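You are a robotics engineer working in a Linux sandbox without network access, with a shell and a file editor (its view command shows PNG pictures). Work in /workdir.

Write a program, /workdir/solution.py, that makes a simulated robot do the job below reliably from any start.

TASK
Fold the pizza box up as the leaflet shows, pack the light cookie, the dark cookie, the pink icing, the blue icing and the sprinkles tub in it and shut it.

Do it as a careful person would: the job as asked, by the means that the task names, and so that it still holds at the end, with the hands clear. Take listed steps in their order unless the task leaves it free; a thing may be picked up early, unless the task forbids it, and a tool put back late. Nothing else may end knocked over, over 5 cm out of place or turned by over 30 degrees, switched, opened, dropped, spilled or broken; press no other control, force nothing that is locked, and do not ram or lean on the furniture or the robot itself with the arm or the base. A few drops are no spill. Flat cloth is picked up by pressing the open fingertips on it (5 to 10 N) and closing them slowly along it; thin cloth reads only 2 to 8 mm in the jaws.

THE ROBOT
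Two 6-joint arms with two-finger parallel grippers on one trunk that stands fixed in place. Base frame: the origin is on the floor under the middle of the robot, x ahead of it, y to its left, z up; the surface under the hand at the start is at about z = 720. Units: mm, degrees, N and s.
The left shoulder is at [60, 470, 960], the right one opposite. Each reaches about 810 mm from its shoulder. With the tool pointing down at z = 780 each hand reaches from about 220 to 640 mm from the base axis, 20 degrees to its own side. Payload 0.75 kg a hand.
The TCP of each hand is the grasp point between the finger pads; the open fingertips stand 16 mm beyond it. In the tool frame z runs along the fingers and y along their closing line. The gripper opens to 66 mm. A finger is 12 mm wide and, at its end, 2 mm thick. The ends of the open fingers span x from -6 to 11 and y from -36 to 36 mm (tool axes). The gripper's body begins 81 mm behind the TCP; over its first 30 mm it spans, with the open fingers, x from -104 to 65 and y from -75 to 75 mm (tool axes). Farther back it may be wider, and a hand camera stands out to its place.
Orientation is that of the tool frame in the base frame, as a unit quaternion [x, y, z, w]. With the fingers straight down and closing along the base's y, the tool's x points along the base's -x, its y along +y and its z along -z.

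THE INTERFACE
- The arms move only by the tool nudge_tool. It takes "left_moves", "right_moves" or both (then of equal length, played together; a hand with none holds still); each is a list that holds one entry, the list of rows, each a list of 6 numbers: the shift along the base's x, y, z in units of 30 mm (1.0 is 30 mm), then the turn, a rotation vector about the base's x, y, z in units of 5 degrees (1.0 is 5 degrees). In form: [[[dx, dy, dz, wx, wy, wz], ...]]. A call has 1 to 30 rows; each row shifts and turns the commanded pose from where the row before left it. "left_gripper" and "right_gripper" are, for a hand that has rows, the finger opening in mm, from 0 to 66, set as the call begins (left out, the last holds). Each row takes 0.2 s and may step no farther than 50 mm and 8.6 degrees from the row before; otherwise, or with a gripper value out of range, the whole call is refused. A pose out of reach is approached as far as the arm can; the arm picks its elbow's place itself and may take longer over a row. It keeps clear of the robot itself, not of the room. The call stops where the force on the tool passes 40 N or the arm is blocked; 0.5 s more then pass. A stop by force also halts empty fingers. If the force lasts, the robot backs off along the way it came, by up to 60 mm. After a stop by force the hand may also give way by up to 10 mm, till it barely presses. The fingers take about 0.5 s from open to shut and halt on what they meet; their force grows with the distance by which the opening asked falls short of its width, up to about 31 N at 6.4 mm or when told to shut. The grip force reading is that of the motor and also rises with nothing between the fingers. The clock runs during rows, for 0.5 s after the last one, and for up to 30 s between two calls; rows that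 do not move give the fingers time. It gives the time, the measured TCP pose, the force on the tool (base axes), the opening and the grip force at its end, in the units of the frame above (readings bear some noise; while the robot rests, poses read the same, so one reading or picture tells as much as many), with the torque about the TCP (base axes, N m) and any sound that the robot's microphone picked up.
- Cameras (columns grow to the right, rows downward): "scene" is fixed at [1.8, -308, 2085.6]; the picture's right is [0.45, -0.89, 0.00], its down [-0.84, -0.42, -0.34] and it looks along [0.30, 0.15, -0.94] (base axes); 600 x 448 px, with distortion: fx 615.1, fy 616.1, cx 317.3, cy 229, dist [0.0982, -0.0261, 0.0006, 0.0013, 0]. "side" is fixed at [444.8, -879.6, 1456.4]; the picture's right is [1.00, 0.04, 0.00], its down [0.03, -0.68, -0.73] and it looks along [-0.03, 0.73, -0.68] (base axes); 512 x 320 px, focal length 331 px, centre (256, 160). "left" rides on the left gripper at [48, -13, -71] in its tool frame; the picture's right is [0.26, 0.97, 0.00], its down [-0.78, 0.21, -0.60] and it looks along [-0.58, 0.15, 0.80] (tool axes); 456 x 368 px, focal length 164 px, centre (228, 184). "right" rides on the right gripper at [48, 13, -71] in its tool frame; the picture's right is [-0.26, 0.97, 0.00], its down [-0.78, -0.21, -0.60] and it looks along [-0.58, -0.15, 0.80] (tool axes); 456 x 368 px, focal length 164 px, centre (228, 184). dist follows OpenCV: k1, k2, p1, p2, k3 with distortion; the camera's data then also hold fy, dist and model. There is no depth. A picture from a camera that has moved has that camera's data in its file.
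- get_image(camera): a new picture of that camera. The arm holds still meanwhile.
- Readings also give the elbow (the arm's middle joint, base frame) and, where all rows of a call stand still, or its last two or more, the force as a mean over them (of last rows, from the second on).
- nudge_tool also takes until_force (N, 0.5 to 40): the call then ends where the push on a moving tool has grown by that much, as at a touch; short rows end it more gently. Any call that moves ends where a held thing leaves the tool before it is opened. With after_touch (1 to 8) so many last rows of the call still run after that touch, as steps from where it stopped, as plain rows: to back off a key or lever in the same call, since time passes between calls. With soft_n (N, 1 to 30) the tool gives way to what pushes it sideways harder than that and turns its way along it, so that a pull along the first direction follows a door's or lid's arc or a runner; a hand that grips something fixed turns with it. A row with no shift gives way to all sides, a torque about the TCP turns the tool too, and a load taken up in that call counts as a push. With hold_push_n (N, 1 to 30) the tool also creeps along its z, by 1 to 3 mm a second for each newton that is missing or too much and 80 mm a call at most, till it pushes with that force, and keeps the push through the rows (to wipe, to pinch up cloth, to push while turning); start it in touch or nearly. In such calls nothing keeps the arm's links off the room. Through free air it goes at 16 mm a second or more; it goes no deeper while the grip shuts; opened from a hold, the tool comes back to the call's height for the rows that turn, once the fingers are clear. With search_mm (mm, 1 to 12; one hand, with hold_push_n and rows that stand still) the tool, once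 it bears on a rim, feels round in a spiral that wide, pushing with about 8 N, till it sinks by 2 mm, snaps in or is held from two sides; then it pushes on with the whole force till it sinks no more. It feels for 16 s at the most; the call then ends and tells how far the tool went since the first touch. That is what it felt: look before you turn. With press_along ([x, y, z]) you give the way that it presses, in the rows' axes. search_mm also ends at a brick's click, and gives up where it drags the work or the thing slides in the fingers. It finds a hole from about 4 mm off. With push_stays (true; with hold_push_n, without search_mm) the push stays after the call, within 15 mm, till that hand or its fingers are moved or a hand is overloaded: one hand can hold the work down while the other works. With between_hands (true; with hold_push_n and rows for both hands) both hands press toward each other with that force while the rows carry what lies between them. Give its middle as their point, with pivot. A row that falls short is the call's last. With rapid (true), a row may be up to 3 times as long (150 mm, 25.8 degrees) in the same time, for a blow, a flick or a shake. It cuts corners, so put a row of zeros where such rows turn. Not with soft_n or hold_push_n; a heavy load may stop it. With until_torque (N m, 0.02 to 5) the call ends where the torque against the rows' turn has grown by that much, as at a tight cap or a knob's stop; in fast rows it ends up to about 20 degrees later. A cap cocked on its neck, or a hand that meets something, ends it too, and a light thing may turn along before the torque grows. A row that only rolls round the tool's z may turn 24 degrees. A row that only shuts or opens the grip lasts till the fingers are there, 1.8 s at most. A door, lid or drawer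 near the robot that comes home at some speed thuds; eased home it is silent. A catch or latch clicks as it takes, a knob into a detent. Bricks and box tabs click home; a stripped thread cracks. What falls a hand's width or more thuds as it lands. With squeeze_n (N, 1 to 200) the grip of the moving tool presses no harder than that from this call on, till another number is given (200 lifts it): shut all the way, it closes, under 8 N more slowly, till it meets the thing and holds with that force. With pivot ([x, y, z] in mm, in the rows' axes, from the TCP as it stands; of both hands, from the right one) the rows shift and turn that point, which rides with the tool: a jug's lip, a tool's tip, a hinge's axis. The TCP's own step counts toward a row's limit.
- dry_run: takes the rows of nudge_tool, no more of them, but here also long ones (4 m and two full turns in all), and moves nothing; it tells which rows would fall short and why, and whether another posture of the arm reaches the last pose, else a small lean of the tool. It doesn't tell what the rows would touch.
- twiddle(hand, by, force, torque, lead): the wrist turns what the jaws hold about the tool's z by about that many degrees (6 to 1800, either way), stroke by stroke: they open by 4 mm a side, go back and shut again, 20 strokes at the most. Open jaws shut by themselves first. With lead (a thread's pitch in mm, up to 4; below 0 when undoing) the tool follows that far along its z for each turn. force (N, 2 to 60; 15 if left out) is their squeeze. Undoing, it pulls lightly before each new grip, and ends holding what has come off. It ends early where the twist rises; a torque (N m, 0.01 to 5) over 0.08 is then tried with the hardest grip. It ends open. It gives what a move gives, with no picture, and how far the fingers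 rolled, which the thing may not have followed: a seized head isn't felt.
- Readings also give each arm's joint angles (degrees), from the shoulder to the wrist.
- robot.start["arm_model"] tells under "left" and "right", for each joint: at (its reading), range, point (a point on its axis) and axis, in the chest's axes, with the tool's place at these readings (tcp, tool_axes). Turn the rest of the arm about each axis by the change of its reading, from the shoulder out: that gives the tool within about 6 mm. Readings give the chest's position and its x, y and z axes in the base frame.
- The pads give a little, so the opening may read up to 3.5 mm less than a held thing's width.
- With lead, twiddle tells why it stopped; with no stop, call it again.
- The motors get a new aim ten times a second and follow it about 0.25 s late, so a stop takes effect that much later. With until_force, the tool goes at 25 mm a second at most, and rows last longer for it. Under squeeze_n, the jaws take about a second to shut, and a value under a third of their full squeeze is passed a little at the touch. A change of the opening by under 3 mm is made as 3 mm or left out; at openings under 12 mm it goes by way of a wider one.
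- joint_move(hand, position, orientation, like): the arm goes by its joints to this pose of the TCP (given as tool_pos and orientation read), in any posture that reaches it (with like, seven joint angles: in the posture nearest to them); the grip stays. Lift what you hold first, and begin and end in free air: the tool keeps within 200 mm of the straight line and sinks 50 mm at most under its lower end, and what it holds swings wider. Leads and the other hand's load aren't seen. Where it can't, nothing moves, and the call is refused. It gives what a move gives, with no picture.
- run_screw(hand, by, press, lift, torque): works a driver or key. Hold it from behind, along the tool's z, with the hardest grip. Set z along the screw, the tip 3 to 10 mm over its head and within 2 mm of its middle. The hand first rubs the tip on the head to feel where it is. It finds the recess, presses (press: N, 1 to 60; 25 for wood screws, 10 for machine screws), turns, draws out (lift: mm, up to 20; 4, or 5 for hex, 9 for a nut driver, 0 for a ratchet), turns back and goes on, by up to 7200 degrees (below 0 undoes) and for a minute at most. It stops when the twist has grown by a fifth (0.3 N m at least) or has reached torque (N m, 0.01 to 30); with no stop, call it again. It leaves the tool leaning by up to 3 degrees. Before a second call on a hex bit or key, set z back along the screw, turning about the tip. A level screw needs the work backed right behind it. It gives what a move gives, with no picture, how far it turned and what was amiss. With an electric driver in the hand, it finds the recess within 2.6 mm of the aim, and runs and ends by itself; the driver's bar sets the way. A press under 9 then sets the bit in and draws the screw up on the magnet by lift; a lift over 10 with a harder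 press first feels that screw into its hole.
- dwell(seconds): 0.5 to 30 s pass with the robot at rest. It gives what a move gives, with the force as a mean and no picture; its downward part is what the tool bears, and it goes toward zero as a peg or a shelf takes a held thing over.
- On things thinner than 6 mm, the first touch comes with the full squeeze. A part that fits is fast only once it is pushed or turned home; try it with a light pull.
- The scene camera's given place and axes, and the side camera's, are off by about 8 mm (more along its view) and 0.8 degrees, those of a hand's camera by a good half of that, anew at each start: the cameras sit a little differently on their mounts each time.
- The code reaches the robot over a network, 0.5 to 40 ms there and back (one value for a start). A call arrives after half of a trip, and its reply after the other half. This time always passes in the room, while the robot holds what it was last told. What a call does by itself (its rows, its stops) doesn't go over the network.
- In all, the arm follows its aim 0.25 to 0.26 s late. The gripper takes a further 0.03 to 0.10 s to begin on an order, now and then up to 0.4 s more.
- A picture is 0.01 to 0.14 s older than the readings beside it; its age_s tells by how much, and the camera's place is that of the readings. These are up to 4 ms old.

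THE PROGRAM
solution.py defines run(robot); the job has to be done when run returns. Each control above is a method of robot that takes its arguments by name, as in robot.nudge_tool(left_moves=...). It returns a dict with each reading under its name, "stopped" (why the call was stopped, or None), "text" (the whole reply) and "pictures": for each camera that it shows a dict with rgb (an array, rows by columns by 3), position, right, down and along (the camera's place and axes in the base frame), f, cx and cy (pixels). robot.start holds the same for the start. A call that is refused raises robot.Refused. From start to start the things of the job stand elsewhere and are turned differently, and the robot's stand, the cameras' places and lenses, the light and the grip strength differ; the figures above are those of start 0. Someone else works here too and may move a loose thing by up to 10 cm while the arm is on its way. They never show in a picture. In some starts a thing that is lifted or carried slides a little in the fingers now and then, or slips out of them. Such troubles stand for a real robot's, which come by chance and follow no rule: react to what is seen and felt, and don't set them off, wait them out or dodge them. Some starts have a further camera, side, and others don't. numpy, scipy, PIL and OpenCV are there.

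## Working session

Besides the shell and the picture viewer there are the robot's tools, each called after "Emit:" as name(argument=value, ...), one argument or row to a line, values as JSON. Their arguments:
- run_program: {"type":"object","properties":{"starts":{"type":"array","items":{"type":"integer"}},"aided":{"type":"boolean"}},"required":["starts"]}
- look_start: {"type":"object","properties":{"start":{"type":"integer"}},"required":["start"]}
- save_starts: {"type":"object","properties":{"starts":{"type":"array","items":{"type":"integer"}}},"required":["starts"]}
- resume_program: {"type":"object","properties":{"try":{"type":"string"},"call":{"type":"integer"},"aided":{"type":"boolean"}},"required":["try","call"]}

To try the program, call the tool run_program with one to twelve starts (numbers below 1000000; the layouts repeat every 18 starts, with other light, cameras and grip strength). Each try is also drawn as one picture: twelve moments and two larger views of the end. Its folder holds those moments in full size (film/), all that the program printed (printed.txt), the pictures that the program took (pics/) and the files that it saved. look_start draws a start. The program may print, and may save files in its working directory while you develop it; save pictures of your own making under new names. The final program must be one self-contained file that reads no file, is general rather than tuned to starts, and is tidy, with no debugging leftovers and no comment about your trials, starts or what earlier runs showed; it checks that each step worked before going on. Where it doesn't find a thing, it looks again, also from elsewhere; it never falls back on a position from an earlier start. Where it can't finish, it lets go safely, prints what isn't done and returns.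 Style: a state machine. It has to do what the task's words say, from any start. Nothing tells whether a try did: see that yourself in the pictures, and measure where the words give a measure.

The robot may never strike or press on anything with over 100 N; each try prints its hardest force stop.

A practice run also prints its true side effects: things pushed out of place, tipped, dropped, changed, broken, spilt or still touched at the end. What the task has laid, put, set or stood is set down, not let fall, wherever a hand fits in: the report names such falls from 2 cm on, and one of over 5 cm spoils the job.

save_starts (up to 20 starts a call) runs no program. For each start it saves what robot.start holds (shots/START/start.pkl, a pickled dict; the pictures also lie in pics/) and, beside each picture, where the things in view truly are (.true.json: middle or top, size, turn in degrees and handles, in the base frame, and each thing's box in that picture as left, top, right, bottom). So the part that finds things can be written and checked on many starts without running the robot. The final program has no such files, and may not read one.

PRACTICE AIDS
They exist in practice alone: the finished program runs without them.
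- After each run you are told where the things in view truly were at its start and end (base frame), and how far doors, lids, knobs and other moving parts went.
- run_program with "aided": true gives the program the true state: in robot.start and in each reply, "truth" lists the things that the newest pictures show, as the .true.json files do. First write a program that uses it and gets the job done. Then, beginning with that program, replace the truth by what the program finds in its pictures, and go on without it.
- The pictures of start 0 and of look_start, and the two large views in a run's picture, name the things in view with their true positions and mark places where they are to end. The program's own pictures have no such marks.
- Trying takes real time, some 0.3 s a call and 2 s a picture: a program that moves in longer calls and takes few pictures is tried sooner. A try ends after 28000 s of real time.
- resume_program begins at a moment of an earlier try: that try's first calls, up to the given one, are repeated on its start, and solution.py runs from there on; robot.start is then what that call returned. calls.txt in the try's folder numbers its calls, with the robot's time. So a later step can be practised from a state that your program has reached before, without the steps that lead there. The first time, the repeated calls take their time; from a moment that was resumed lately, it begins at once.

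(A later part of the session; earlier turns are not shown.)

```bash
cd /workdir && cat src/g_packing.py src/h_states.py
```

```text
# ---------------------------------------------------------------------------------------- packing

GRIP_HEIGHT = 5         # of the fingertips over the floor on which a thing stands


class Packer(Folder):
    """Finds the five things and sets them in the box, with whichever hand reaches."""

    def __init__(self, robot):
        super().__init__(robot)
        self.places, self.taken_at, self.lifted, self.fallen = {}, {}, None, False

    def in_box(self, point, inset):
        return abs((point - self.box.middle) @ self.box.axes)[:2].max() < 80 - inset

    def in_tray(self, point):
        """How far inside the tray's rim a point is."""
        return cv2.pointPolygonTest(self.tray, tuple(point[:2]), True)

    def on_floor(self, point):
        """The point of the box's floor, the tray or the table that is under this one."""
        return vec(*point[:2], TABLE + (BOX_FLOOR if self.in_box(point, -10) else TRAY_FLOOR * (self.in_tray(point) > 0)))

    def find_things(self):
        """Finds the things in a view of the scene; for what that doesn't show, the hands' cameras look too."""
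        view = self.view('scene')
        self.tray = find_tray(view)
        seen = {thing: find_thing(view, thing, *WORKTOP) for thing in THINGS}
        piled = self.pile(view, seen[self.lifted]) if seen.get(self.lifted) is not None else {}
        for arm, target in ((self.left, vec(*self.tray.mean(0), TABLE)), (self.right, self.box.middle),
                            (self.left, vec(300, 100, TABLE)), (self.right, vec(330, -330, TABLE))):
            missing = [thing for thing in THINGS if seen[thing] is None and thing not in piled]
            if not missing:
                break
            with suppress(Unreachable):
                self.travel(arm, arm.easiest(
                    lambda heading, lean: [gazing(target, turn(heading * Z) @ turn(lean * Y) @ DOWN, 300)],
                    grid((0, 40, -40), (0, -20)))[1][0])
                view = self.view(arm.hand)
                seen.update({thing: find_thing(view, thing, *WORKTOP) for thing in missing})
                self.park(arm)
        for thing in THINGS:
            if seen[thing] is None and thing not in piled:
                raise Trouble(f'the {thing.name} is not to be seen')
        self.places = {thing: piled[thing] if thing in piled else self.on_floor(seen[thing]) for thing in THINGS}

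    def pile(self, view, place):
        """If the thing last lifted lies on others: their places, and its own at the height at which they prop it."""
        top, level = self.lifted, self.on_floor(place)[2]
        for _ in range(2):
            beyond = {thing: np.linalg.norm((place - self.places[thing])[:2]) - thing.radius for thing in THINGS if thing != top}
            under = [thing for thing in beyond if beyond[thing] < top.radius - 6]
            if not under:
                return {}
            height = level + max(thing.height * top.radius / (top.radius + max(beyond[thing], 0)) for thing in under)
            place = place + (view.eye - place) * (height - place[2]) / (view.eye[2] - place[2])
        return {top: place, **{thing: self.places[thing] for thing in under}}

    def gap_around(self, thing, point):
        """How much room the thing would have at this point from the other things."""
        return min(np.linalg.norm((point - place)[:2]) - other.radius - thing.radius
                   for other, place in self.places.items() if other != thing)

    def packed(self, thing):
        return self.in_box(self.places[thing], thing.radius - 2) and self.gap_around(thing, self.places[thing]) > -8

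    def slot(self, thing):
        """The thing's own place in the box; if another thing lies there, the roomiest place."""
        own = self.box.at(*thing.slot, BOX_FLOOR)
        others = [self.box.at(*xy, BOX_FLOOR) for xy in grid(*[np.linspace(-1, 1, 21) * (72 - thing.radius)] * 2)]
        return own if self.gap_around(thing, own) > 4 else max(others, key=lambda place: self.gap_around(thing, place))

    def free_spots(self, thing):
        """Free places on the tray and the table, those first that lie best for both hands."""
        card = self.box.points()[:, :2]
        spots = [self.on_floor(vec(*xy, 0)) for xy in grid(np.arange(325, 521, 15), np.arange(-130, 131, 15))]
        spots = [spot for spot in spots if abs(self.in_tray(spot)) > thing.radius + 16 and self.gap_around(thing, spot) > 20
                 and np.linalg.norm(card - spot[:2], axis=1).min() > thing.radius + 25 and not self.in_box(spot, -20)]
        return sorted(spots, key=lambda spot: max(np.linalg.norm(spot - shoulder) for shoulder in SHOULDER.values()))

    def stance(self, arm, thing, point, tilt, headings, gap):
        """The best heading for a hand that comes down round the thing at this point, so tilted and so far open."""
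        def plan(heading):
            return [(point + z * Z, turn(heading * Z) @ turn(tilt * Y) @ DOWN) for z in (0, 65)]

        def clear(poses):
            tip, R = poses[0]
            ends, back = tip + np.outer(FLIPS, R[:, 1]) * (gap / 2 + 2), np.arange(0, 61, 10)
            apart = (ends[:, None] - np.outer(back, R[:, 2]))[:, :, None] - card
            apart[..., 2] = np.maximum(apart[..., 2], 0)
            return (self.body_room(poses[0]) > 8
                    and min(self.gap_around(thing, end) for end in ends) + thing.radius > 8
                    and (np.linalg.norm(apart, axis=3).min(2) > 5 + back / 5).all())

        card = self.box.points()
        (heading,), poses = arm.easiest(plan, grid(headings), clear, 0)
        return heading, poses

    def route(self, arm, thing, start, goal):
        """The hand's orientations for taking a thing and for setting it down; it tilts only as far as its reach asks."""
        best, least = None, 0
        for tilt in (0, -14, 14, -26, 26, -35):
            with suppress(Unreachable):
                heading, taking = self.stance(arm, thing, start, tilt, np.arange(0, 360, 15), 66)
                _, setting = self.stance(arm, thing, goal, tilt, heading + np.arange(-90, 91, 15), 2 * thing.radius + 9)
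                ease = min(map(arm.margin, taking + setting + between(taking[1], setting[1], 8)))
                if ease > least:
                    best, least = (taking[0][1], setting[0][1]), ease + 2 if ease < 9 else np.inf
        if best is None:
            raise Unreachable(f'the {arm.hand} hand cannot move the {thing.name}')
        return best

    def pack(self, thing):
        """Sets a thing in the box; where neither hand reaches both, one hand first brings it within the other's reach."""
        start, slot = self.places[thing], self.slot(thing)
        self.fallen = False
        for arm in (self.left, self.right):
            with suppress(Unreachable):
                return self.transfer(arm, thing, slot, *self.route(arm, thing, start, slot))
        for spot in self.free_spots(thing)[:18:3]:
            with suppress(Unreachable):
                self.route(self.right, thing, spot, slot)
                return self.transfer(self.left, thing, spot, *self.route(self.left, thing, start, spot))
        raise Unreachable(f'neither hand can bring the {thing.name} to the box')

    def take_thing(self, arm, thing, R):
        """Centres the open hand over a thing by its camera, feels for the floor and grips it gently."""
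        place = self.places[thing]
        self.approach(arm, (place + 55 * Z, R), 66)
        for _ in range(4):
            arm.settle()
            seen = find_thing(self.view(arm.hand), thing, place[:2], (23, 23), place[2] - TABLE, BY_EITHER)
            if seen is None or np.linalg.norm(seen - place) > 20:
                raise Trouble(f'the {thing.name} has been moved')
            place, off = seen, np.linalg.norm((seen - arm.pose[0])[:2])
            arm.line((place + (thing.height + 12) * Z, R))
            if off < 2 and arm.pose[0][2] < place[2] + 45:
                break
        arm.settle()
        ground = self.on_floor(place)
        arm.line((ground + 8 * Z, R), step=10)
        arm.line((ground - 3 * Z, R), step=4)
        floor = arm.pose[0][2] - ground[2]
        if floor > 10:
            raise Trouble(f'a finger has met the {thing.name}')
        arm.line((place + (floor + GRIP_HEIGHT) * Z, R))
        arm.grip(0, rows=8, squeeze=thing.squeeze)
        if not thing.narrowest < arm.gap < 2 * thing.radius + 6:
            raise Trouble(f'the fingers missed the {thing.name}')
        return floor

    def transfer(self, arm, thing, goal, taking, setting):
        """Carries a thing to a goal, no higher than the other things and the box's walls ask, and sets it down."""
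        floor = self.take_thing(arm, thing, taking)
        self.lifted = thing
        start = self.taken_at[arm] = arm.aim
        end, card = goal + (floor + GRIP_HEIGHT) * Z, self.box.points()
        way = []
        for point, R in between(start, (end, setting), int(np.linalg.norm(end - start[0]) / 18) + 8):
            beside = np.maximum(np.linalg.norm((card - point)[:, :2], axis=1) - thing.radius - 14, 0)
            way.append((point + max(32, (card[:, 2] - TABLE + 8 - beside).max()) * Z, R))
        try:
            arm.line(way[0], step=12)
            arm.follow(way)
            arm.settle()
            arm.line((end - 2 * Z, setting), step=10)
        except Slipped:
            del self.taken_at[arm]
            self.fallen = True
            raise
        arm.grip(2 * thing.radius + 9, rows=3)
        del self.taken_at[arm]
        arm.line((goal + 75 * Z, setting), step=15)
        self.park(arm)

    def put_back(self, arm):
        """Sets what the hand still holds down where it was taken."""
        if arm in self.taken_at:
            pose = self.taken_at.pop(arm)
            arm.line((vec(*arm.aim[0][:2], TABLE + 70), arm.aim[1]))
            arm.line(shifted(pose, 60 * Z))
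            arm.line(pose, step=12)


# ---------------------------------------------------------------------------------------- shutting

TUCK = (-124, 100), (-110, 94), (-97, 86), (-88, 81), (-81, 78)    # y and z of the fingertips that turn the flap in
SHUT, AJAR = {'back': 87, 'lid': 89, 'flap': 90}, {'back': 30, 'lid': 38, 'flap': 60}


class Shutter(Packer):
    """The right hand swings the lid over from behind; the left holds the box and then tucks the flap in."""

    def __init__(self, robot):
        super().__init__(robot)
        self.pressed = False

    def things_show(self):
        view = self.view('scene')
        return any(find_thing(view, thing, self.box.middle[:2], (70, 70), BOX_FLOOR, BY_BOTH) is not None for thing in THINGS)

    def on_lid(self, back, lid, out, off=0):
        """A point of the lid's outer face with its two creases at these angles."""
        return self.box.with_angles({'back': back}).crease('lid').at(out, -HALF_THICKNESS - off, lid)

    def from_behind(self, pitch, roll=0):
        """The orientation of a hand that points to the box's front and so steeply down."""
        return tool_axes(-self.box.axes[:, 0], -self.box.crease('back').ray(pitch)) @ turn(roll * Z)

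    def from_front(self, y, z, pitch, heading, flip):
        """The pose of shut fingers that point into the box over its front wall."""
        pointing = self.box.axes @ turn(heading * Z) @ vec(0, *cos_sin(-pitch))
        return self.box.at(0, y, z), tool_axes(flip * self.box.axes[:, 1], pointing)

    def lid_swing(self):
        """The poses in which the fingers get behind the lid and push it two thirds shut."""
        def pose(back, lid, out, off=0):
            pitch = np.interp(back + lid, (90, 180), (40, 75))
            R = self.from_behind(pitch)
            return self.on_lid(back, lid, out, off) - np.interp(back + lid - pitch, (80, 100), (5.5, -5.5)) * R[:, 0], R

        back, lid = self.box['back'], min(self.box['lid'], 56)
        return ([pose(back, lid, 225 - 2 * lid, 25 + max(lid, 0)), pose(back, lid, 160 - lid, 25)]
                + [pose(back + k * (90 - back), lid, 160 - lid, max(18 - 36 * k, 0)) for k in np.linspace(0, 1, 15)]
                + [pose(90, angle, 160 - angle) for angle in np.linspace(lid, 58, 16)])

    def lid_hold(self, roll):
        """The poses in which the fingers slide to the lid's hinge and spread there."""
        def pose(share, gap=0):
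            lid, out, pitch = vec(58, 102, 63) + share * vec(2, -34, 7)
            return (self.on_lid(90, lid, out) - (gap / 2 + 5.5 - 4.5 * share) * self.from_behind(pitch)[:, 0],
                    self.from_behind(pitch, share * roll))

        return [pose(share) for share in np.linspace(0, 1, 16)], {gap: pose(1, gap) for gap in (15, 30, 45, 60)}

    def shut_lid(self):
        left, right = self.left, self.right

        def flat(lid, roll):
            return self.on_lid(89, lid + 1, 37), self.from_behind(lid, roll)

        def left_plan(*style):
            return [self.from_front(y, z, *style) for y, z in ((-92, 95), (-92, 50), (-140, 100), *TUCK, (-84, 68))]

        _, (above, pin, clear, *tuck, low) = left.easiest(left_plan, grid((48, 54), (12, 25), FLIPS))
        outside, *swing = self.lid_swing()
        (roll,), _ = right.easiest(lambda roll: [outside, *swing, flat(61, roll), flat(90, roll)], [(90,), (-90,)])
        slide_back, spread = self.lid_hold(roll)
        self.approach(left, above, 0)
        left.line(pin, step=15)
        left.press(-10 * Z)
        self.approach(right, outside, 30)
        self.expect(SHUT, AJAR)
        self.pressed = False
        right.line(swing[0])
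        right.follow(swing[1:])
        right.grip(0)
        right.follow(slide_back, push=-2 * Z)
        for gap, pose in spread.items():
            right.line(pose, gap=gap)
        right.line(flat(61, roll), swing=3)
        right.press(-12 * Z)
        left.shift(3 * Z, push=0 * Z)
        left.line(shifted(drawn_back(left.aim, 15), -15 * self.box.axes[:, 1]))
        left.line(clear)
        left.line(tuck[0])
        right.line(flat(70, roll), swing=3)
        left.follow(tuck[1:])
        right.line(flat(75, roll), swing=3)
        left.line(low, step=6)
        right.line(flat(80, roll), swing=3)
        left.line(shifted(drawn_back(left.aim, 50), -20 * self.box.axes[:, 1]), push=0 * Z)
        right.line(flat(90, roll), swing=2)
        right.hold(SET_TIME)
        right.shift(70 * Z, push=0 * Z)
        self.park(left)

    def press_lid(self):
        """Presses the lid's front edge down flush."""
        arm = self.right

        def plan(heading, lean):
            return [(self.box.at(0, -68, z), turn(heading * Z) @ turn(lean * Y) @ DOWN) for z in (105, 50)]

        _, (above, on) = arm.easiest(plan, grid((0, 45), (0, -15, -30)))
        self.approach(arm, above, 0)
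        self.expect({'back': 88, 'lid': 93})
        arm.line(on, step=8)
        arm.press(-10 * Z)
        arm.hold(SET_TIME)
        arm.line(above, push=0 * Z)
        self.pressed = True

# ---------------------------------------------------------------------------------------- the state machine
# Where the right arm best reaches each piece of work: the box's x, y and yaw.

FOR_SIDES, FOR_FRONT = vec(405, -325, 162), vec(412, -385, 187)
FOR_WING, FOR_FLAP = {FAR: vec(365, -222, 167), NEAR: vec(405, -205, 190)}, vec(402, -205, 187)
FOR_PACKING, FOR_HANDOVER, FOR_LID = vec(365, -30, 183), vec(390, -260, 183), vec(370, -150, 183)
ASIDE = vec((0, 0, 0), (15, -15, 6), (-15, -15, -6), (-15, 15, 6), (15, 15, -6))


class Job(Shutter):
    """Each state looks at its part of the job. It acts on it and comes again, or hands on to the next state."""
    TRIES = {'survey': 10, 'sides': 44, 'ears': 32, 'front_wall': 24, 'back_wall': 12, 'wings': 20, 'flap': 12,
             'packing': 50, 'lid': 20}

    def __init__(self, robot):
        super().__init__(robot)
        self.state, self.visits, self.goes, self.misses = 'survey', Counter(), Counter(), Counter()

    def run(self):
        while self.state != 'done':
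            self.visits[self.state] += 1
            if self.visits[self.state] > self.TRIES[self.state]:
                self.give_up()
                return
            self.step()

    def step(self):
        try:
            if self.stale:
                self.look()
            self.state = getattr(self, self.state)() or self.state
        except (Trouble, self.robot.Refused) as trouble:
            print(f'{self.state}: {trouble}')
            self.visits[self.state] += 2
            self.troubles += 1
            if self.state != 'survey':
                self.doubt()
            self.let_go()

    def let_go(self):
        """Frees both hands after trouble."""
        for arm in (self.right, self.left):
            for move in (lambda: self.put_back(arm), lambda: arm.grip(min(arm.gap + 22 * (arm.gap > .8), 66), rows=3),
                         lambda: arm.line(drawn_back(arm.aim, 50), push=0 * Z), lambda: self.park(arm)):
                try:
                    if np.linalg.norm(arm.aim[0] - PARKED[arm.hand][0]) > 40:
                        move()
                except (Trouble, self.robot.Refused):
                    arm.resume()

    def give_up(self):
        self.let_go()
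        states = list(self.TRIES)
        print('Not done:', ', '.join(states[states.index(self.state):]))

    def clear_of_tray(self, place):
        return place - Y * max(0, self.box.placed(*place).points()[:, 1].max() + 10 - self.tray[:, 1].min())

    def work(self, place, action, *args):
        """Does an action if the card is in reach and about at this place; else slides it there, or a little aside."""
        task, off = (action, *args), self.clear_of_tray(place) - self.box.values[:3]
        if np.hypot(*off[:2]) < 40 and abs(off[2]) < 12:
            try:
                action(*args)
                self.goes[task] += 1
                return
            except Unreachable:
                place = place + ASIDE[self.misses[task] % len(ASIDE)]
                self.misses[task] += 1
        self.move_card(self.clear_of_tray(place))

    def survey(self):
        """Finds the blank and calibrates both arms and the cameras on it."""
        self.rig.values[:] = 0
        for arm in (self.left, self.right):
            arm.jump(PARKED[arm.hand])
        views = [self.view('scene')]
        self.box = find_blank(views[0])
        for arm, count in ((self.right, 13), (self.left, 9)):
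            for pose in self.stations(arm, count + self.troubles):
                self.travel(arm, pose)
                views.append(self.view(arm.hand))
            self.park(arm)
        if abs(find_blank(self.view('scene')).values - self.box.values).max() > 2:
            raise Trouble('the blank has been moved')
        self.box, good = calibrate(self.box, views)
        if len(good) < .75 * len(views):
            raise Trouble('the views of the blank disagree')
        self.tray = find_tray(views[0])
        self.feel_fingers()
        return 'sides'

    def tries(self, *task):
        return self.goes[task] + self.misses[task] // 2

    def started(self, side):
        """Whether a side wall is off the table. A small angle hardly shows, so a stroke that held is trusted for two goes."""
        return self.box['side', side] > 23 or self.goes[self.lift_side, side] < 2 * self.strokes[side]

    def sides(self):
        for side in (NEAR, FAR):
            angle = self.box['side', side]
            if angle < 63:
                return self.work(FOR_SIDES, self.lift_side if self.started(side) else self.start_side, side)
            if side not in self.firm or angle < (85, 84, 83, 81, 78)[min(self.tries(self.stand_side, side), 4)]:
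                return self.work(FOR_SIDES, self.stand_side, side)
        return 'ears'

    def ears(self):
        for ear in EARS:
            if self.box[ear] < (83 if self.tries(self.fold_ear, *ear[1:]) < 3 else 70):
                return self.work(FOR_FRONT, self.fold_ear, *ear[1:])
        return 'front_wall'

    def front_wall(self):
        front, fold = self.box['front'], self.box['ridge'] + self.box['inner']
        if self.tabs > 1 or (front > 80 and fold > 150):
            if self.tabs < 2 and self.tries(self.seat_tabs) < 3:
                self.work(FOR_FRONT, self.seat_tabs)
            elif not self.level:
                self.work(FOR_FRONT, self.level_ridge)
            else:
                return 'back_wall'
        elif fold > 45:
            self.tabs = 0
            self.work(FOR_FRONT, self.lock_front)
        elif front > 40:
            self.work(FOR_FRONT, self.roll_front)
        elif front > 15:
            self.work(FOR_FRONT, self.raise_front)
        else:
            self.work(FOR_FRONT, self.tip_over, FRONT)

    def back_wall(self):
        if self.box.slope > 12:
            return 'wings'
        self.work(FOR_FRONT, self.tip_over, BACK)

    def wings(self):
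        low = [side for side in (FAR, NEAR) if self.box['wing', side] < 76]
        if not low:
            return 'flap'
        self.work(FOR_WING[low[0]], self.fold_wing, low[0])

    def flap(self):
        if self.box['flap'] > 50:
            return 'packing'
        self.work(FOR_FLAP, self.fold_flap)

    def packing(self):
        self.find_things()
        loose = [thing for thing in THINGS if not self.packed(thing)]
        if not loose and not self.fallen:
            return 'lid'
        thing = self.lifted if self.fallen or self.lifted in loose else loose[0]
        self.work(FOR_PACKING if self.tray[:, 1].min() > 32 else FOR_HANDOVER, self.pack, thing)

    def lid(self):
        if self.box['back'] + self.box['lid'] < 165:
            if self.box['flap'] < 56 and self.tries(self.fold_flap) < self.tries(self.shut_lid) + 2:
                self.work(FOR_FLAP, self.fold_flap)
            else:
                self.work(FOR_LID, self.shut_lid)
        elif self.things_show():
            self.expect(AJAR)
        elif not self.pressed:
            self.press_lid()
        else:
            return 'done'


def run(robot):
    Job(robot).run()
```

```bash
cd /workdir && cat src/d_vision.py src/e_bench.py
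```

```text
# ---------------------------------------------------------------------------------------- seeing the card

STEADY = vec(.5, .5, .5, .12, .12, .12)     # how far a hand camera strays from its calibration


class Rig:
    """The arms' faults and the errors of the cameras' mounts (a shift and a turn each), as one vector."""
    FAULT = {'left': slice(0, 12), 'right': slice(12, 24)}
    MOUNT = {'left': slice(24, 30), 'right': slice(30, 36), 'scene': slice(36, 42), 'side': slice(42, 48)}
    DOUBT = vec(*(2, 2, 2, 4, 2.5, 3.5, 5, 5, 3, .4, .4, 0) * 2, *(6, 6, 8, .5, .5, .5) * 2, *(8, 8, 15, .8, .8, .8) * 2)

    def __init__(self, start):
        self.values, self.nominal = np.zeros(len(self.DOUBT)), {}
        for camera, picture in start['pictures'].items():
            eye = vec(*picture['position'])
            R = Rotation.from_matrix(np.c_[picture['right'], picture['down'], picture['along']]).as_matrix()
            if camera in SHOULDER:
                tool = Rotation.from_quat(start[camera + '_orientation']).as_matrix()
                eye, R = (eye - start[camera + '_tool_pos']) @ tool - TIP, tool.T @ R
            self.nominal[camera] = eye, R

    def camera_pose(self, camera, joints):
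        """The camera's place and axes, and how it moves with each of the values."""
        eye, R = self.nominal[camera]
        twists = np.zeros((len(self.values), 6))
        if camera in SHOULDER:
            (tip, tool), points, axes = links(camera, joints, self.values[self.FAULT[camera]])
            eye, R = tip + tool @ eye, tool @ R
            twists[self.FAULT[camera]] = [*map(spin, axes, points), *freedoms(np.eye(3), points[0])]
        error = self.values[self.MOUNT[camera]]
        eye, R = eye + R @ error[:3], R @ turn(error[3:])
        twists[self.MOUNT[camera]] = freedoms(R, eye)
        return eye, R, twists


class View:
    """A picture, prepared for finding edges, and the pose of the camera that took it."""

    def __init__(self, rig, camera, picture, joints=None):
        self.rig, self.camera, self.joints, self.slack = rig, camera, joints, np.zeros(6)
        self.rgb = np.ascontiguousarray(picture['rgb'])
        self.focal = vec(picture['f'], picture.get('fy', picture['f']))
        self.centre = vec(picture['cx'], picture['cy']) - .5
        self.distortion = vec(*picture.get('dist', (0,) * 5))
        brightest = self.rgb.max(2)
        dark = (brightest < .36 * np.percentile(brightest, 92)).astype(np.uint8)
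        robot = cv2.dilate(cv2.erode(dark, np.ones((7, 7))), np.ones((15, 15)))
        self.clear = (1 - robot).astype(np.float32)
        self.clear[:3] = self.clear[-3:] = self.clear[:, :3] = self.clear[:, -3:] = 0
        self.level = np.log(cv2.GaussianBlur(self.rgb[..., 1:].mean(2, dtype=np.float32), (0, 0), .7) + 20)
        self.faint = .025 + 2.5 * np.median(abs(self.level[2:] - self.level[:-2])[robot[1:-1] == 0])
        self.place()

    def place(self):
        """Sets the camera's pose from the rig and this view's own slack."""
        eye, R, self.twists = self.rig.camera_pose(self.camera, self.joints)
        self.eye, self.R = eye + R @ self.slack[:3], R @ turn(self.slack[3:])

    def project(self, points):
        local = (points - self.eye) @ self.R
        x, y = np.moveaxis(np.clip(local[..., :2] / np.maximum(local[..., 2:], 1), -1.6, 1.6), -1, 0)
        k1, k2, p1, p2, k3 = self.distortion
        r2 = x * x + y * y
        gain = 1 + r2 * (k1 + r2 * (k2 + r2 * k3))
        bent = (x * gain + 2 * p1 * x * y + p2 * (r2 + 2 * x * x), y * gain + p1 * (r2 + 2 * y * y) + 2 * p2 * x * y)
        return np.stack(bent, -1) * self.focal + self.centre

    @staticmethod
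    def read(image, pixels):
        """The image's values at rows of pixels."""
        if not pixels.size:
            return np.zeros(pixels.shape[:2])
        return cv2.remap(image, pixels.astype(np.float32), None, cv2.INTER_LINEAR, borderMode=cv2.BORDER_CONSTANT)

    def strength(self, response):
        """From 0 for no edge to 1 for a plain one."""
        response = np.maximum(response, 0) ** 2
        return response / (response + self.faint ** 2)

    def edge_maps(self, spread):
        """For each of eight directions, where an edge across it is within so many pixels."""
        down, right = np.gradient(2 * self.level)
        disc = cv2.getStructuringElement(cv2.MORPH_ELLIPSE, (2 * spread + 1,) * 2)
        maps = []
        for c, s in zip(*cos_sin(np.arange(8) * 22.5)):
            across = abs(c * right + s * down) - abs(c * down - s * right)
            near = cv2.dilate((self.strength(across) * self.clear).astype(np.float32), disc)
            maps.append((cv2.GaussianBlur(near, (0, 0), spread / 2) - cv2.GaussianBlur(near, (0, 0), 4 * spread)) * self.clear)
        return np.array(maps)


class Edges:
    """The card's edges that a view would show: cut edges, as steps or dark strips, and outer folds."""

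    def __init__(self, box, view, chosen=slice(None), masked=True):
        part, fold = BLANK.part[chosen], BLANK.fold[chosen]
        R = box.R[part]
        point = box.points()[chosen]
        along, face = np.einsum('nij,nj->ni', R, BLANK.along[chosen]), R[:, :, 2]
        other = box.R[np.take(BLANK.parent, part), :, 2]
        sight = unit(view.eye - point)
        out = np.cross(along, face)
        facing = (sight * face).sum(1)
        strip = ~fold & ((sight * out).sum(1) > 0)
        convex = (np.minimum(facing, (sight * other).sum(1)) < -.05) & (box.values[part + 2] > 40)
        seen_face = face * np.sign(facing)[:, None]
        point += HALF_THICKNESS * np.where(fold[:, None], -unit(face + other + 1e-6), seen_face * ~strip[:, None])
        pixel, *nudged = view.project(point + np.r_[[0 * along], [along, out, seen_face]])
        tangent, outward, upward = nudged - pixel
        normal = unit(tangent[:, ::-1] * (1, -1) + 1e-9)
        normal *= np.where((normal * outward).sum(1) < 0, -1, 1)[:, None]
        width = 2 * HALF_THICKNESS * abs((normal * upward).sum(1)) * strip
        weight = np.minimum(np.linalg.norm(tangent, axis=1) / .4, 1) * np.where(fold, .5 * convex, 1)
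        keep = (weight > 0) & ((point - view.eye) @ view.R[:, 2] > 30)
        keep &= ~box.hides(point, view.eye) & ~box.slots_behind(point, view.eye)
        if masked:
            keep &= view.read(view.clear, pixel[:, None])[:, 0] > .99
        self.view, self.part, self.point, self.weight = view, part[keep], point[keep], weight[keep]
        self.pixel, self.normal, self.width = pixel[keep], normal[keep], width[keep]
        self.bright = (~fold & (strip | (seen_face[:, 2] > .8)))[keep]

    def response(self, offsets):
        """How plainly each edge shows at these distances across it."""
        half = self.width[:, None] / 2

        def level(shift):
            return self.view.read(self.view.level, self.pixel[:, None] + self.normal[:, None] * (offsets + shift)[..., None])

        inside, outside = level(-half - 1), level(half + 1)
        step = inside - level(-half + 1)
        step = np.where(self.bright[:, None], step, abs(step))
        line = np.minimum(inside, outside) - level(0 * half)
        return np.where(half > .25, np.maximum(.6 * step, 1.5 * line), step)

    def support(self):
        """How much the picture speaks for these edges, less what chance would give."""
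        return self.weight @ (self.view.strength(self.response(vec(-.6, 0, .6)).max(1)) - .4)

    def match(self, reach):
        """For each edge: its miss in pixels, a weight, and how its pixel moves with a twist of the card."""
        offsets = np.arange(-reach - .5, reach + .6, .5)
        response = self.response(offsets)
        liking = np.sqrt(np.maximum(response, 0)) * self.view.strength(response) * np.exp(-.5 * (offsets / reach) ** 2)
        liking[:, 1:-1] *= (response[:, 1:-1] >= response[:, :-2]) & (response[:, 1:-1] >= response[:, 2:])
        best = liking[:, 1:-1].argmax(1) + 1
        before, peak, after = (response[np.arange(len(best)), best + k] for k in (-1, 0, 1))
        miss = offsets[best] + .25 * np.clip((after - before) / np.maximum(2 * peak - before - after, 1e-6), -1, 1)
        weight = self.weight * self.view.strength(peak) * (liking[np.arange(len(best)), best] > 0)
        pull = np.einsum('kni,ni->nk', self.view.project(self.point + np.eye(3)[:, None]) - self.pixel, self.normal)
        return miss, weight, np.c_[pull, np.cross(self.point, pull)]

    def search(self, maps, pixels):
        """The coarse support for each of many placings, given as the pixels where the edges would be."""
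        direction = np.round(np.degrees(np.arctan2(self.normal[:, 1], self.normal[:, 0])) / 22.5).astype(int) % 8
        cell = np.clip(np.round(pixels), 0, vec(*maps.shape[:0:-1]) - 1).astype(int)
        return maps[direction, cell[..., 1], cell[..., 0]] @ self.weight


def grid(*axes):
    return np.stack(np.meshgrid(*axes), -1).reshape(-1, len(axes))


def locate(box, view, reach, swing):
    """The card as it is folded, at the place within reach (mm) and swing (degrees) where the view shows it."""
    for spread, step in ((3, 9), (1, 3)):
        maps = view.edge_maps(spread)
        shifts = grid(*[np.arange(-reach, reach + 1, step)] * 2, [0])
        found = []
        for yaw in box.yaw + np.arange(-swing, swing + .1, step / 4):
            edges = Edges(box.placed(*box.values[:2], yaw), view, slice(0, None, 3), masked=False)
            score = edges.search(maps, view.project(edges.point + shifts[:, None]))
            found.append((score.max(), *(box.middle + shifts[score.argmax()])[:2], yaw))
        box, reach, swing = box.placed(*max(found)[1:]), 15, 4.5
    return box


def fit(box, views, reaches, doubt=0., rig_doubt=0., slack_doubt=None, guess=None):
    """Fits the card's values, the rig and each view's slack to the edges, each as far as its doubt allows."""
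    rig, size = views[0].rig, len(box.values)
    guess = box.values if guess is None else guess
    slack = [STEADY * (view.camera in SHOULDER) if slack_doubt is None else slack_doubt for view in views]
    scale = np.r_[doubt + np.zeros(size), rig_doubt + np.zeros(len(rig.values)), np.ravel(slack)]
    first = size + len(rig.values)
    for reach in reaches:
        rows, misses, weights = [], [], []
        for k, view in enumerate(views):
            edges = Edges(box, view)
            miss, weight, pull = edges.match(reach)
            row = np.zeros((len(miss), len(scale)))
            row[:, :size] = pull @ box.twists().T * BLANK.carries[np.r_[0, 0, :size - 2]].T[edges.part]
            row[:, size:first] = -pull @ view.twists.T
            row[:, first + 6 * k:first + 6 * k + 6] = -pull @ np.transpose(freedoms(view.R, view.eye))
            rows.append(row * scale), misses.append(miss), weights.append(weight)
        J, miss, weight = map(np.concatenate, (rows, misses, weights))
        state = np.r_[box.values - guess, rig.values, np.ravel([view.slack for view in views])]
        state = state / np.where(scale > 0, scale, np.inf)
        step, stiffness = np.zeros(len(scale)), np.ones(len(scale))
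        for spread in np.geomspace(reach / 2, max(reach / 6, .5), 5):
            trust = weight / (1 + ((miss - J @ step) / spread) ** 2) / (2 * spread) ** 2
            step = np.linalg.solve(J.T @ (J * trust[:, None]) + np.diag(stiffness), J.T @ (trust * miss) - stiffness * state)
            strain = ((state + step)[first:].reshape(-1, 6) ** 2).mean(1)
            stiffness[first:] = np.repeat(1 / (1 + strain / 4), 6)
        step *= scale
        box = Box(box.values + step[:size])
        rig.values += step[size:first]
        for view, change in zip(views, step[first:].reshape(-1, 6)):
            view.slack += change
            view.place()
    return box


def agreement(box, views):
    """The share of the card's visible edges that the views bear out."""
    edges = [Edges(box, view) for view in views]
    return .4 + sum(e.support() for e in edges) / max(sum(e.weight.sum() for e in edges), 20)


def find_blank(view):
    """The flat blank in a view of the scene."""
    box = locate(Box.flat(400, -250, 180), view, 200, 60)
    box = fit(box, [view], (3, 2), np.r_[9, 9, 3, np.zeros(len(box.values) - 3)])
    if agreement(box, [view]) < .5:
        raise Trouble('the blank is not to be seen')
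    return box


def register(box, view):
    """Gives a hand camera's view the slack that brings the card's edges onto those in its picture."""
    edges, maps = Edges(box, view, slice(0, None, 2), masked=False), view.edge_maps(3)
    swings = grid(np.arange(-13, 13.1, 1.3), np.arange(-13, 13.1, 1.3), np.arange(-8, 8.1, 2))
    turned = view.R @ Rotation.from_rotvec(np.radians(-swings)).as_matrix() @ view.R.T
    found = []
    for closer in np.arange(-30, 31, 10):
        shift = closer * unit(edges.point.mean(0) - view.eye)
        score = edges.search(maps, view.project(view.eye + (edges.point - view.eye - shift) @ turned.transpose(0, 2, 1)))
        found.append((score.max(), *(shift @ view.R), *swings[score.argmax()]))
    view.slack += max(found)[1:]
    view.place()
    fit(box, [view], (8, 6, 4, 3, 2, 2), slack_doubt=vec(30, 30, 30, 6, 6, 6))


def calibrate(box, views):
    """Fits the rig to many views of the flat blank; gives the blank and the views that agree."""
    for view in views:
        if view.camera in SHOULDER:
            register(box, view)
    sure = [view for view in views if agreement(box, [view]) > .6]
    doubt = np.r_[50, 50, 5, np.zeros(len(box.values) - 3)]
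    box = fit(box, sure or views, (3, 3, 3, 2), doubt, Rig.DOUBT)
    for view in views:
        view.slack[:] = 0
        view.place()
    box = fit(box, views, (5, 3, 2, 1.5), doubt, Rig.DOUBT)
    return box, [view for view in views if agreement(box, [view]) > .6]


def support(box, views, chosen=slice(None)):
    return sum(Edges(box, view, chosen).support() for view in views)


def possible_angles(name, step):
    """The angles at which a crease may rest."""
    if name == 'ridge':
        return np.arange(0, 86, 21)
    return np.arange(-18 if name in EARS + ['flap'] else -3, 91 if name in SIDES else 115, step)


def scan(box, views, names, expected, trust):
    """The card with a chain of creases at the angles that the views show; it takes evidence to leave the expected."""
    def score(box, chosen=slice(None)):
        surprise = sum(abs(box[name] - expected[name]) for name in names)
        return support(box, views, chosen) - min(surprise / 4, trust) - 99 * (not box.can_rest)

    carried = BLANK.carries[BLANK.names.index(names[0])][BLANK.part]
    ranges = [possible_angles(name, 2 + len(names)) for name in names]
    boxes = [box.with_angles(dict(zip(names, angles))) for angles in grid(*ranges)]
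    boxes = sorted((box for box in boxes if box.can_rest), key=lambda box: -score(box, carried))
    return max([box, *boxes[:4 * len(names) ** 2]], key=score)


def track(expected, views, names=(), trust=99):
    """The card as the views show it, of which the first is the scene's. The named creases may be anywhere."""
    doubt = np.r_[30, 30, 10, np.full(len(BLANK.names) - 1, .7 * bool(names))]
    doubt[[Box.index(name) for name in names]] = 8
    for reach, swing in ((126, 36), (216, 90)):
        boxes = [fit(box, views, (5, 3, 2), doubt * (doubt > 8)) for box in (expected, locate(expected, views[0], reach, swing))]
        box = max(boxes, key=lambda box: support(box, views))
        for chain in CHAINS:
            if set(chain) <= set(names):
                box = scan(box, views, chain, expected, trust)
        for _ in range(2):
            for name in names:
                box = scan(box, views, [name], expected, trust)
            box = fit(box, views, (3, 2, 1.5), doubt)
        if agreement(box, views) > .6:
            break
    return box
# ---------------------------------------------------------------------------------------- looking and getting about

PARKED = {'left': (vec(350, 330, 985), DOWN), 'right': (vec(400, -680, 950), DOWN)}


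def gazing(target, R, distance):
    """The pose from which the hand's camera sees a target, clear of the fingers, at this distance."""
    return target - R @ (vec(44, 0, -87) + distance * unit(vec(-.15, 0, 1))), R


class Bench:
    """The two arms, the cameras and what is known of the card."""

    def __init__(self, robot):
        self.robot, self.rig = robot, Rig(robot.start)
        self.left, self.right = (Arm(robot, hand, self.rig.values[Rig.FAULT[hand]]) for hand in ('left', 'right'))
        self.box = Box.flat(400, -250, 180)
        self.stale, self.unsure, self.outcomes, self.trust = False, [], [{}], 99
        self.troubles, self.tray = 0, None

    def view(self, camera):
        arm = {'left': self.left, 'right': self.right}.get(camera)
        if arm:
            arm.grip(66, rows=1)
        return View(self.rig, camera, self.robot.get_image(camera=camera)['pictures'][camera], arm and arm.joints)

    def room(self, pose):
        """How far the hand would be from the card and from whatever is low on the table."""
        balls = hull(pose)
        to_card = np.linalg.norm(balls[:, None] - self.box.points(), axis=2).min(1)
        return (np.minimum(to_card, balls[:, 2] - TABLE - 25) - HULL[:, 3]).min()

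    def body_room(self, pose):
        """How far the hand's body, without its fingers, would be from the card."""
        return (np.linalg.norm(hull(pose)[2:, None] - self.box.points(), axis=2).min(1) - HULL[2:, 3]).min()

    def travel(self, arm, pose):
        """Takes an empty hand to a pose in free air, over the top of the card."""
        here = arm.aim
        needed = min(20, self.room(here) - 3, self.room(pose) - 3)
        for rise, fall in sorted(grid(*[np.arange(0, 161, 40)] * 2), key=sum):
            start, end = shifted(here, rise * Z), shifted(pose, fall * Z)
            if min(arm.margin(start) + 99 * (rise == 0), arm.margin(end)) < -3:
                continue
            way = np.linspace(arm.joints_at(start) if rise else arm.q, arm.joints_at(end), 16)
            if min(self.room(arm.pose_at(q)) for q in way) > needed:
                break
        else:
            raise Trouble(f'the {arm.hand} hand finds no free way')
        if rise:
            arm.line(start, step=45)
        try:
            arm.jump(end)
        except self.robot.Refused:
            for q in way[3::4]:
                arm.jump(arm.pose_at(q))
        if fall:
            arm.line(pose, step=45)

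    def park(self, arm):
        self.travel(arm, PARKED[arm.hand])

    def stations(self, arm, count):
        """A short tour of widely different postures from which the hand's camera sees the flat blank."""
        poses = []
        for y, distance, heading, tilt, way in grid((-130, 60, 250), (200, 290), np.arange(0, 360, 45), (0, 25, 45),
                                                    np.arange(0, 360, 60)):
            pose = gazing(self.box.at(0, y, 0), turn(tilt * vec(*cos_sin(way), 0)) @ turn(heading * Z) @ DOWN, distance)
            if arm.margin(pose) > 10 and self.room(pose) > 40 and (hull(pose)[:, 0] + HULL[:, 3]).max() < 600:
                poses.append(pose)
        q = np.array([arm.joints_at(pose) for pose in poses]) * vec(3, 2, 2, 1, 2, .7)
        chosen = [np.linalg.norm(q - q.mean(0), axis=1).argmin()]
        while len(chosen) < count:
            chosen.append(np.linalg.norm(q[:, None] - q[chosen], axis=2).min(1).argmax())
        tour = [chosen.pop(0)]
        while chosen:
            tour.append(chosen.pop(np.linalg.norm(q[chosen] - q[tour[-1]], axis=1).argmin()))
        return [poses[k] for k in tour]

    def feel_fingers(self):
        """Finds the right hand's true length by touching the blank, away from the shoulder, where the arm yields enough."""
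        def plan(x, y, heading):
            return [(vec(x, y, TABLE + z), turn(heading * Z) @ DOWN) for z in (70, 12)]

        arm, heights = self.right, []
        arm.grip(0)
        places = np.array([self.box.at(x, y, 0)[:2] for x, y in grid((0, 60, -60), (-120, -40, 40, 120, 220))])
        places = places[places[:, 0] > 290]
        for reach in (430, 370):
            order = abs(np.linalg.norm(places - SHOULDER[arm.hand][:2], axis=1) - reach).argsort()
            _, (above, near) = arm.easiest(plan, [(*places[k], heading) for k in order[:3] for heading in (0, 45, -45)])
            self.travel(arm, above)
            arm.line(near)
            for depth in (11, 13, 15, 17):
                arm.line(shifted(near, -depth * Z), step=5)
                if arm.pose[0][2] > arm.aim[0][2] + 4:
                    break
            heights.append(arm.pose[0][2] - TABLE - 2 * HALF_THICKNESS)
            arm.line(above)
        arm.longer += np.mean(heights)
        self.stale = True

    def look(self):
        """Finds the card anew; where creases have been worked on, the right hand's camera looks from two ends."""
        arm, views = self.right, []
        lid_work = any(BLANK.carries[BLANK.names.index('back'), BLANK.names.index(name)] for name in self.unsure)
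        x = 50 * np.mean([name[1] for name in self.unsure if isinstance(name, tuple)] or [0])
        y = 170 if lid_work and self.box.slope < 70 else 0
        for tilt in ((30, -30), (15, -38), (38, -15))[self.troubles % 3] if self.unsure else ():
            def plan(lean, heading):
                R = turn(tilt * self.box.axes[:, 0]) @ turn((self.box.yaw + 180 + heading) * Z) @ turn(lean * Y) @ DOWN
                return [gazing(self.box.at(x, y, 25 + y / 4), R, 270)]
            self.travel(arm, arm.easiest(plan, grid((0, -15, 15), (0, 25, -25)), enough=10)[1][0])
            views.append(self.view('right'))
        self.park(arm)
        views.insert(0, self.view('scene'))
        guesses = np.unique([self.box.with_angles(angles).values for angles in [{}] + self.outcomes * bool(self.unsure)], axis=0)
        box = max((track(Box(guess), views, self.unsure, self.trust) for guess in guesses), key=lambda box: support(box, views))
        if agreement(box, views) < .5:
            self.unsure = BLANK.names[1:]
            raise Trouble('the card is not to be seen as expected')
        self.box, self.stale, self.unsure = box, False, []

    def expect(self, *outcomes):
        """Notes how an action on some creases should leave them, and how else it may turn out."""
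        self.box, self.outcomes = self.box.with_angles(outcomes[0]), list(outcomes)
        self.doubt(99)

    def doubt(self, trust=6):
        """Has the next look go into the creases that were last worked on, with this much trust in their outcome."""
        self.unsure = [name for name in BLANK.names if name in self.outcomes[0] or name in self.unsure]
        self.stale, self.trust = True, trust

    def strayed(self):
        """How far the scene shows the card from where it is taken to be, in x, y and yaw."""
        return (track(self.box, [self.view('scene')]).values - self.box.values)[:3]

    def likeness(self):
        """How well the scene bears out that the card lies on the table, wherever that is."""
        views = [self.view('scene')]
        return agreement(track(self.box, views), views)

    def approach(self, arm, pose, gap):
        """Goes to the pose from which an action begins, and makes sure that the card has not been moved."""
        arm.grip(gap, rows=1)
        self.travel(arm, pose)
        self.stale = True
        if np.linalg.norm(self.strayed() * (1, 1, 2)) > 5:
            raise Trouble('the card has been moved')

    def pin(self):
        """The left hand holds the box down by the ridge of its front wall."""
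        def plan(pitch, roll, x, heading):
            pointing = self.box.axes @ turn(heading * Z) @ vec(0, *cos_sin(-pitch))
            on = self.box.at(x, -92, 50), tool_axes(np.cross(pointing, Z), pointing) @ turn(roll * Z)
            return [shifted(on, 45 * Z), on]

        arm = self.left
        _, (above, on) = arm.easiest(plan, grid((52, 45), (0, 90, -90), (0, 30, 60), (10, -10, 30, -30)))
        self.approach(arm, above, 0)
        arm.line(on, step=15)
        arm.press(-10 * Z)

    def unpin(self):
        self.left.shift(45 * Z, push=0 * Z)
        self.park(self.left)
```

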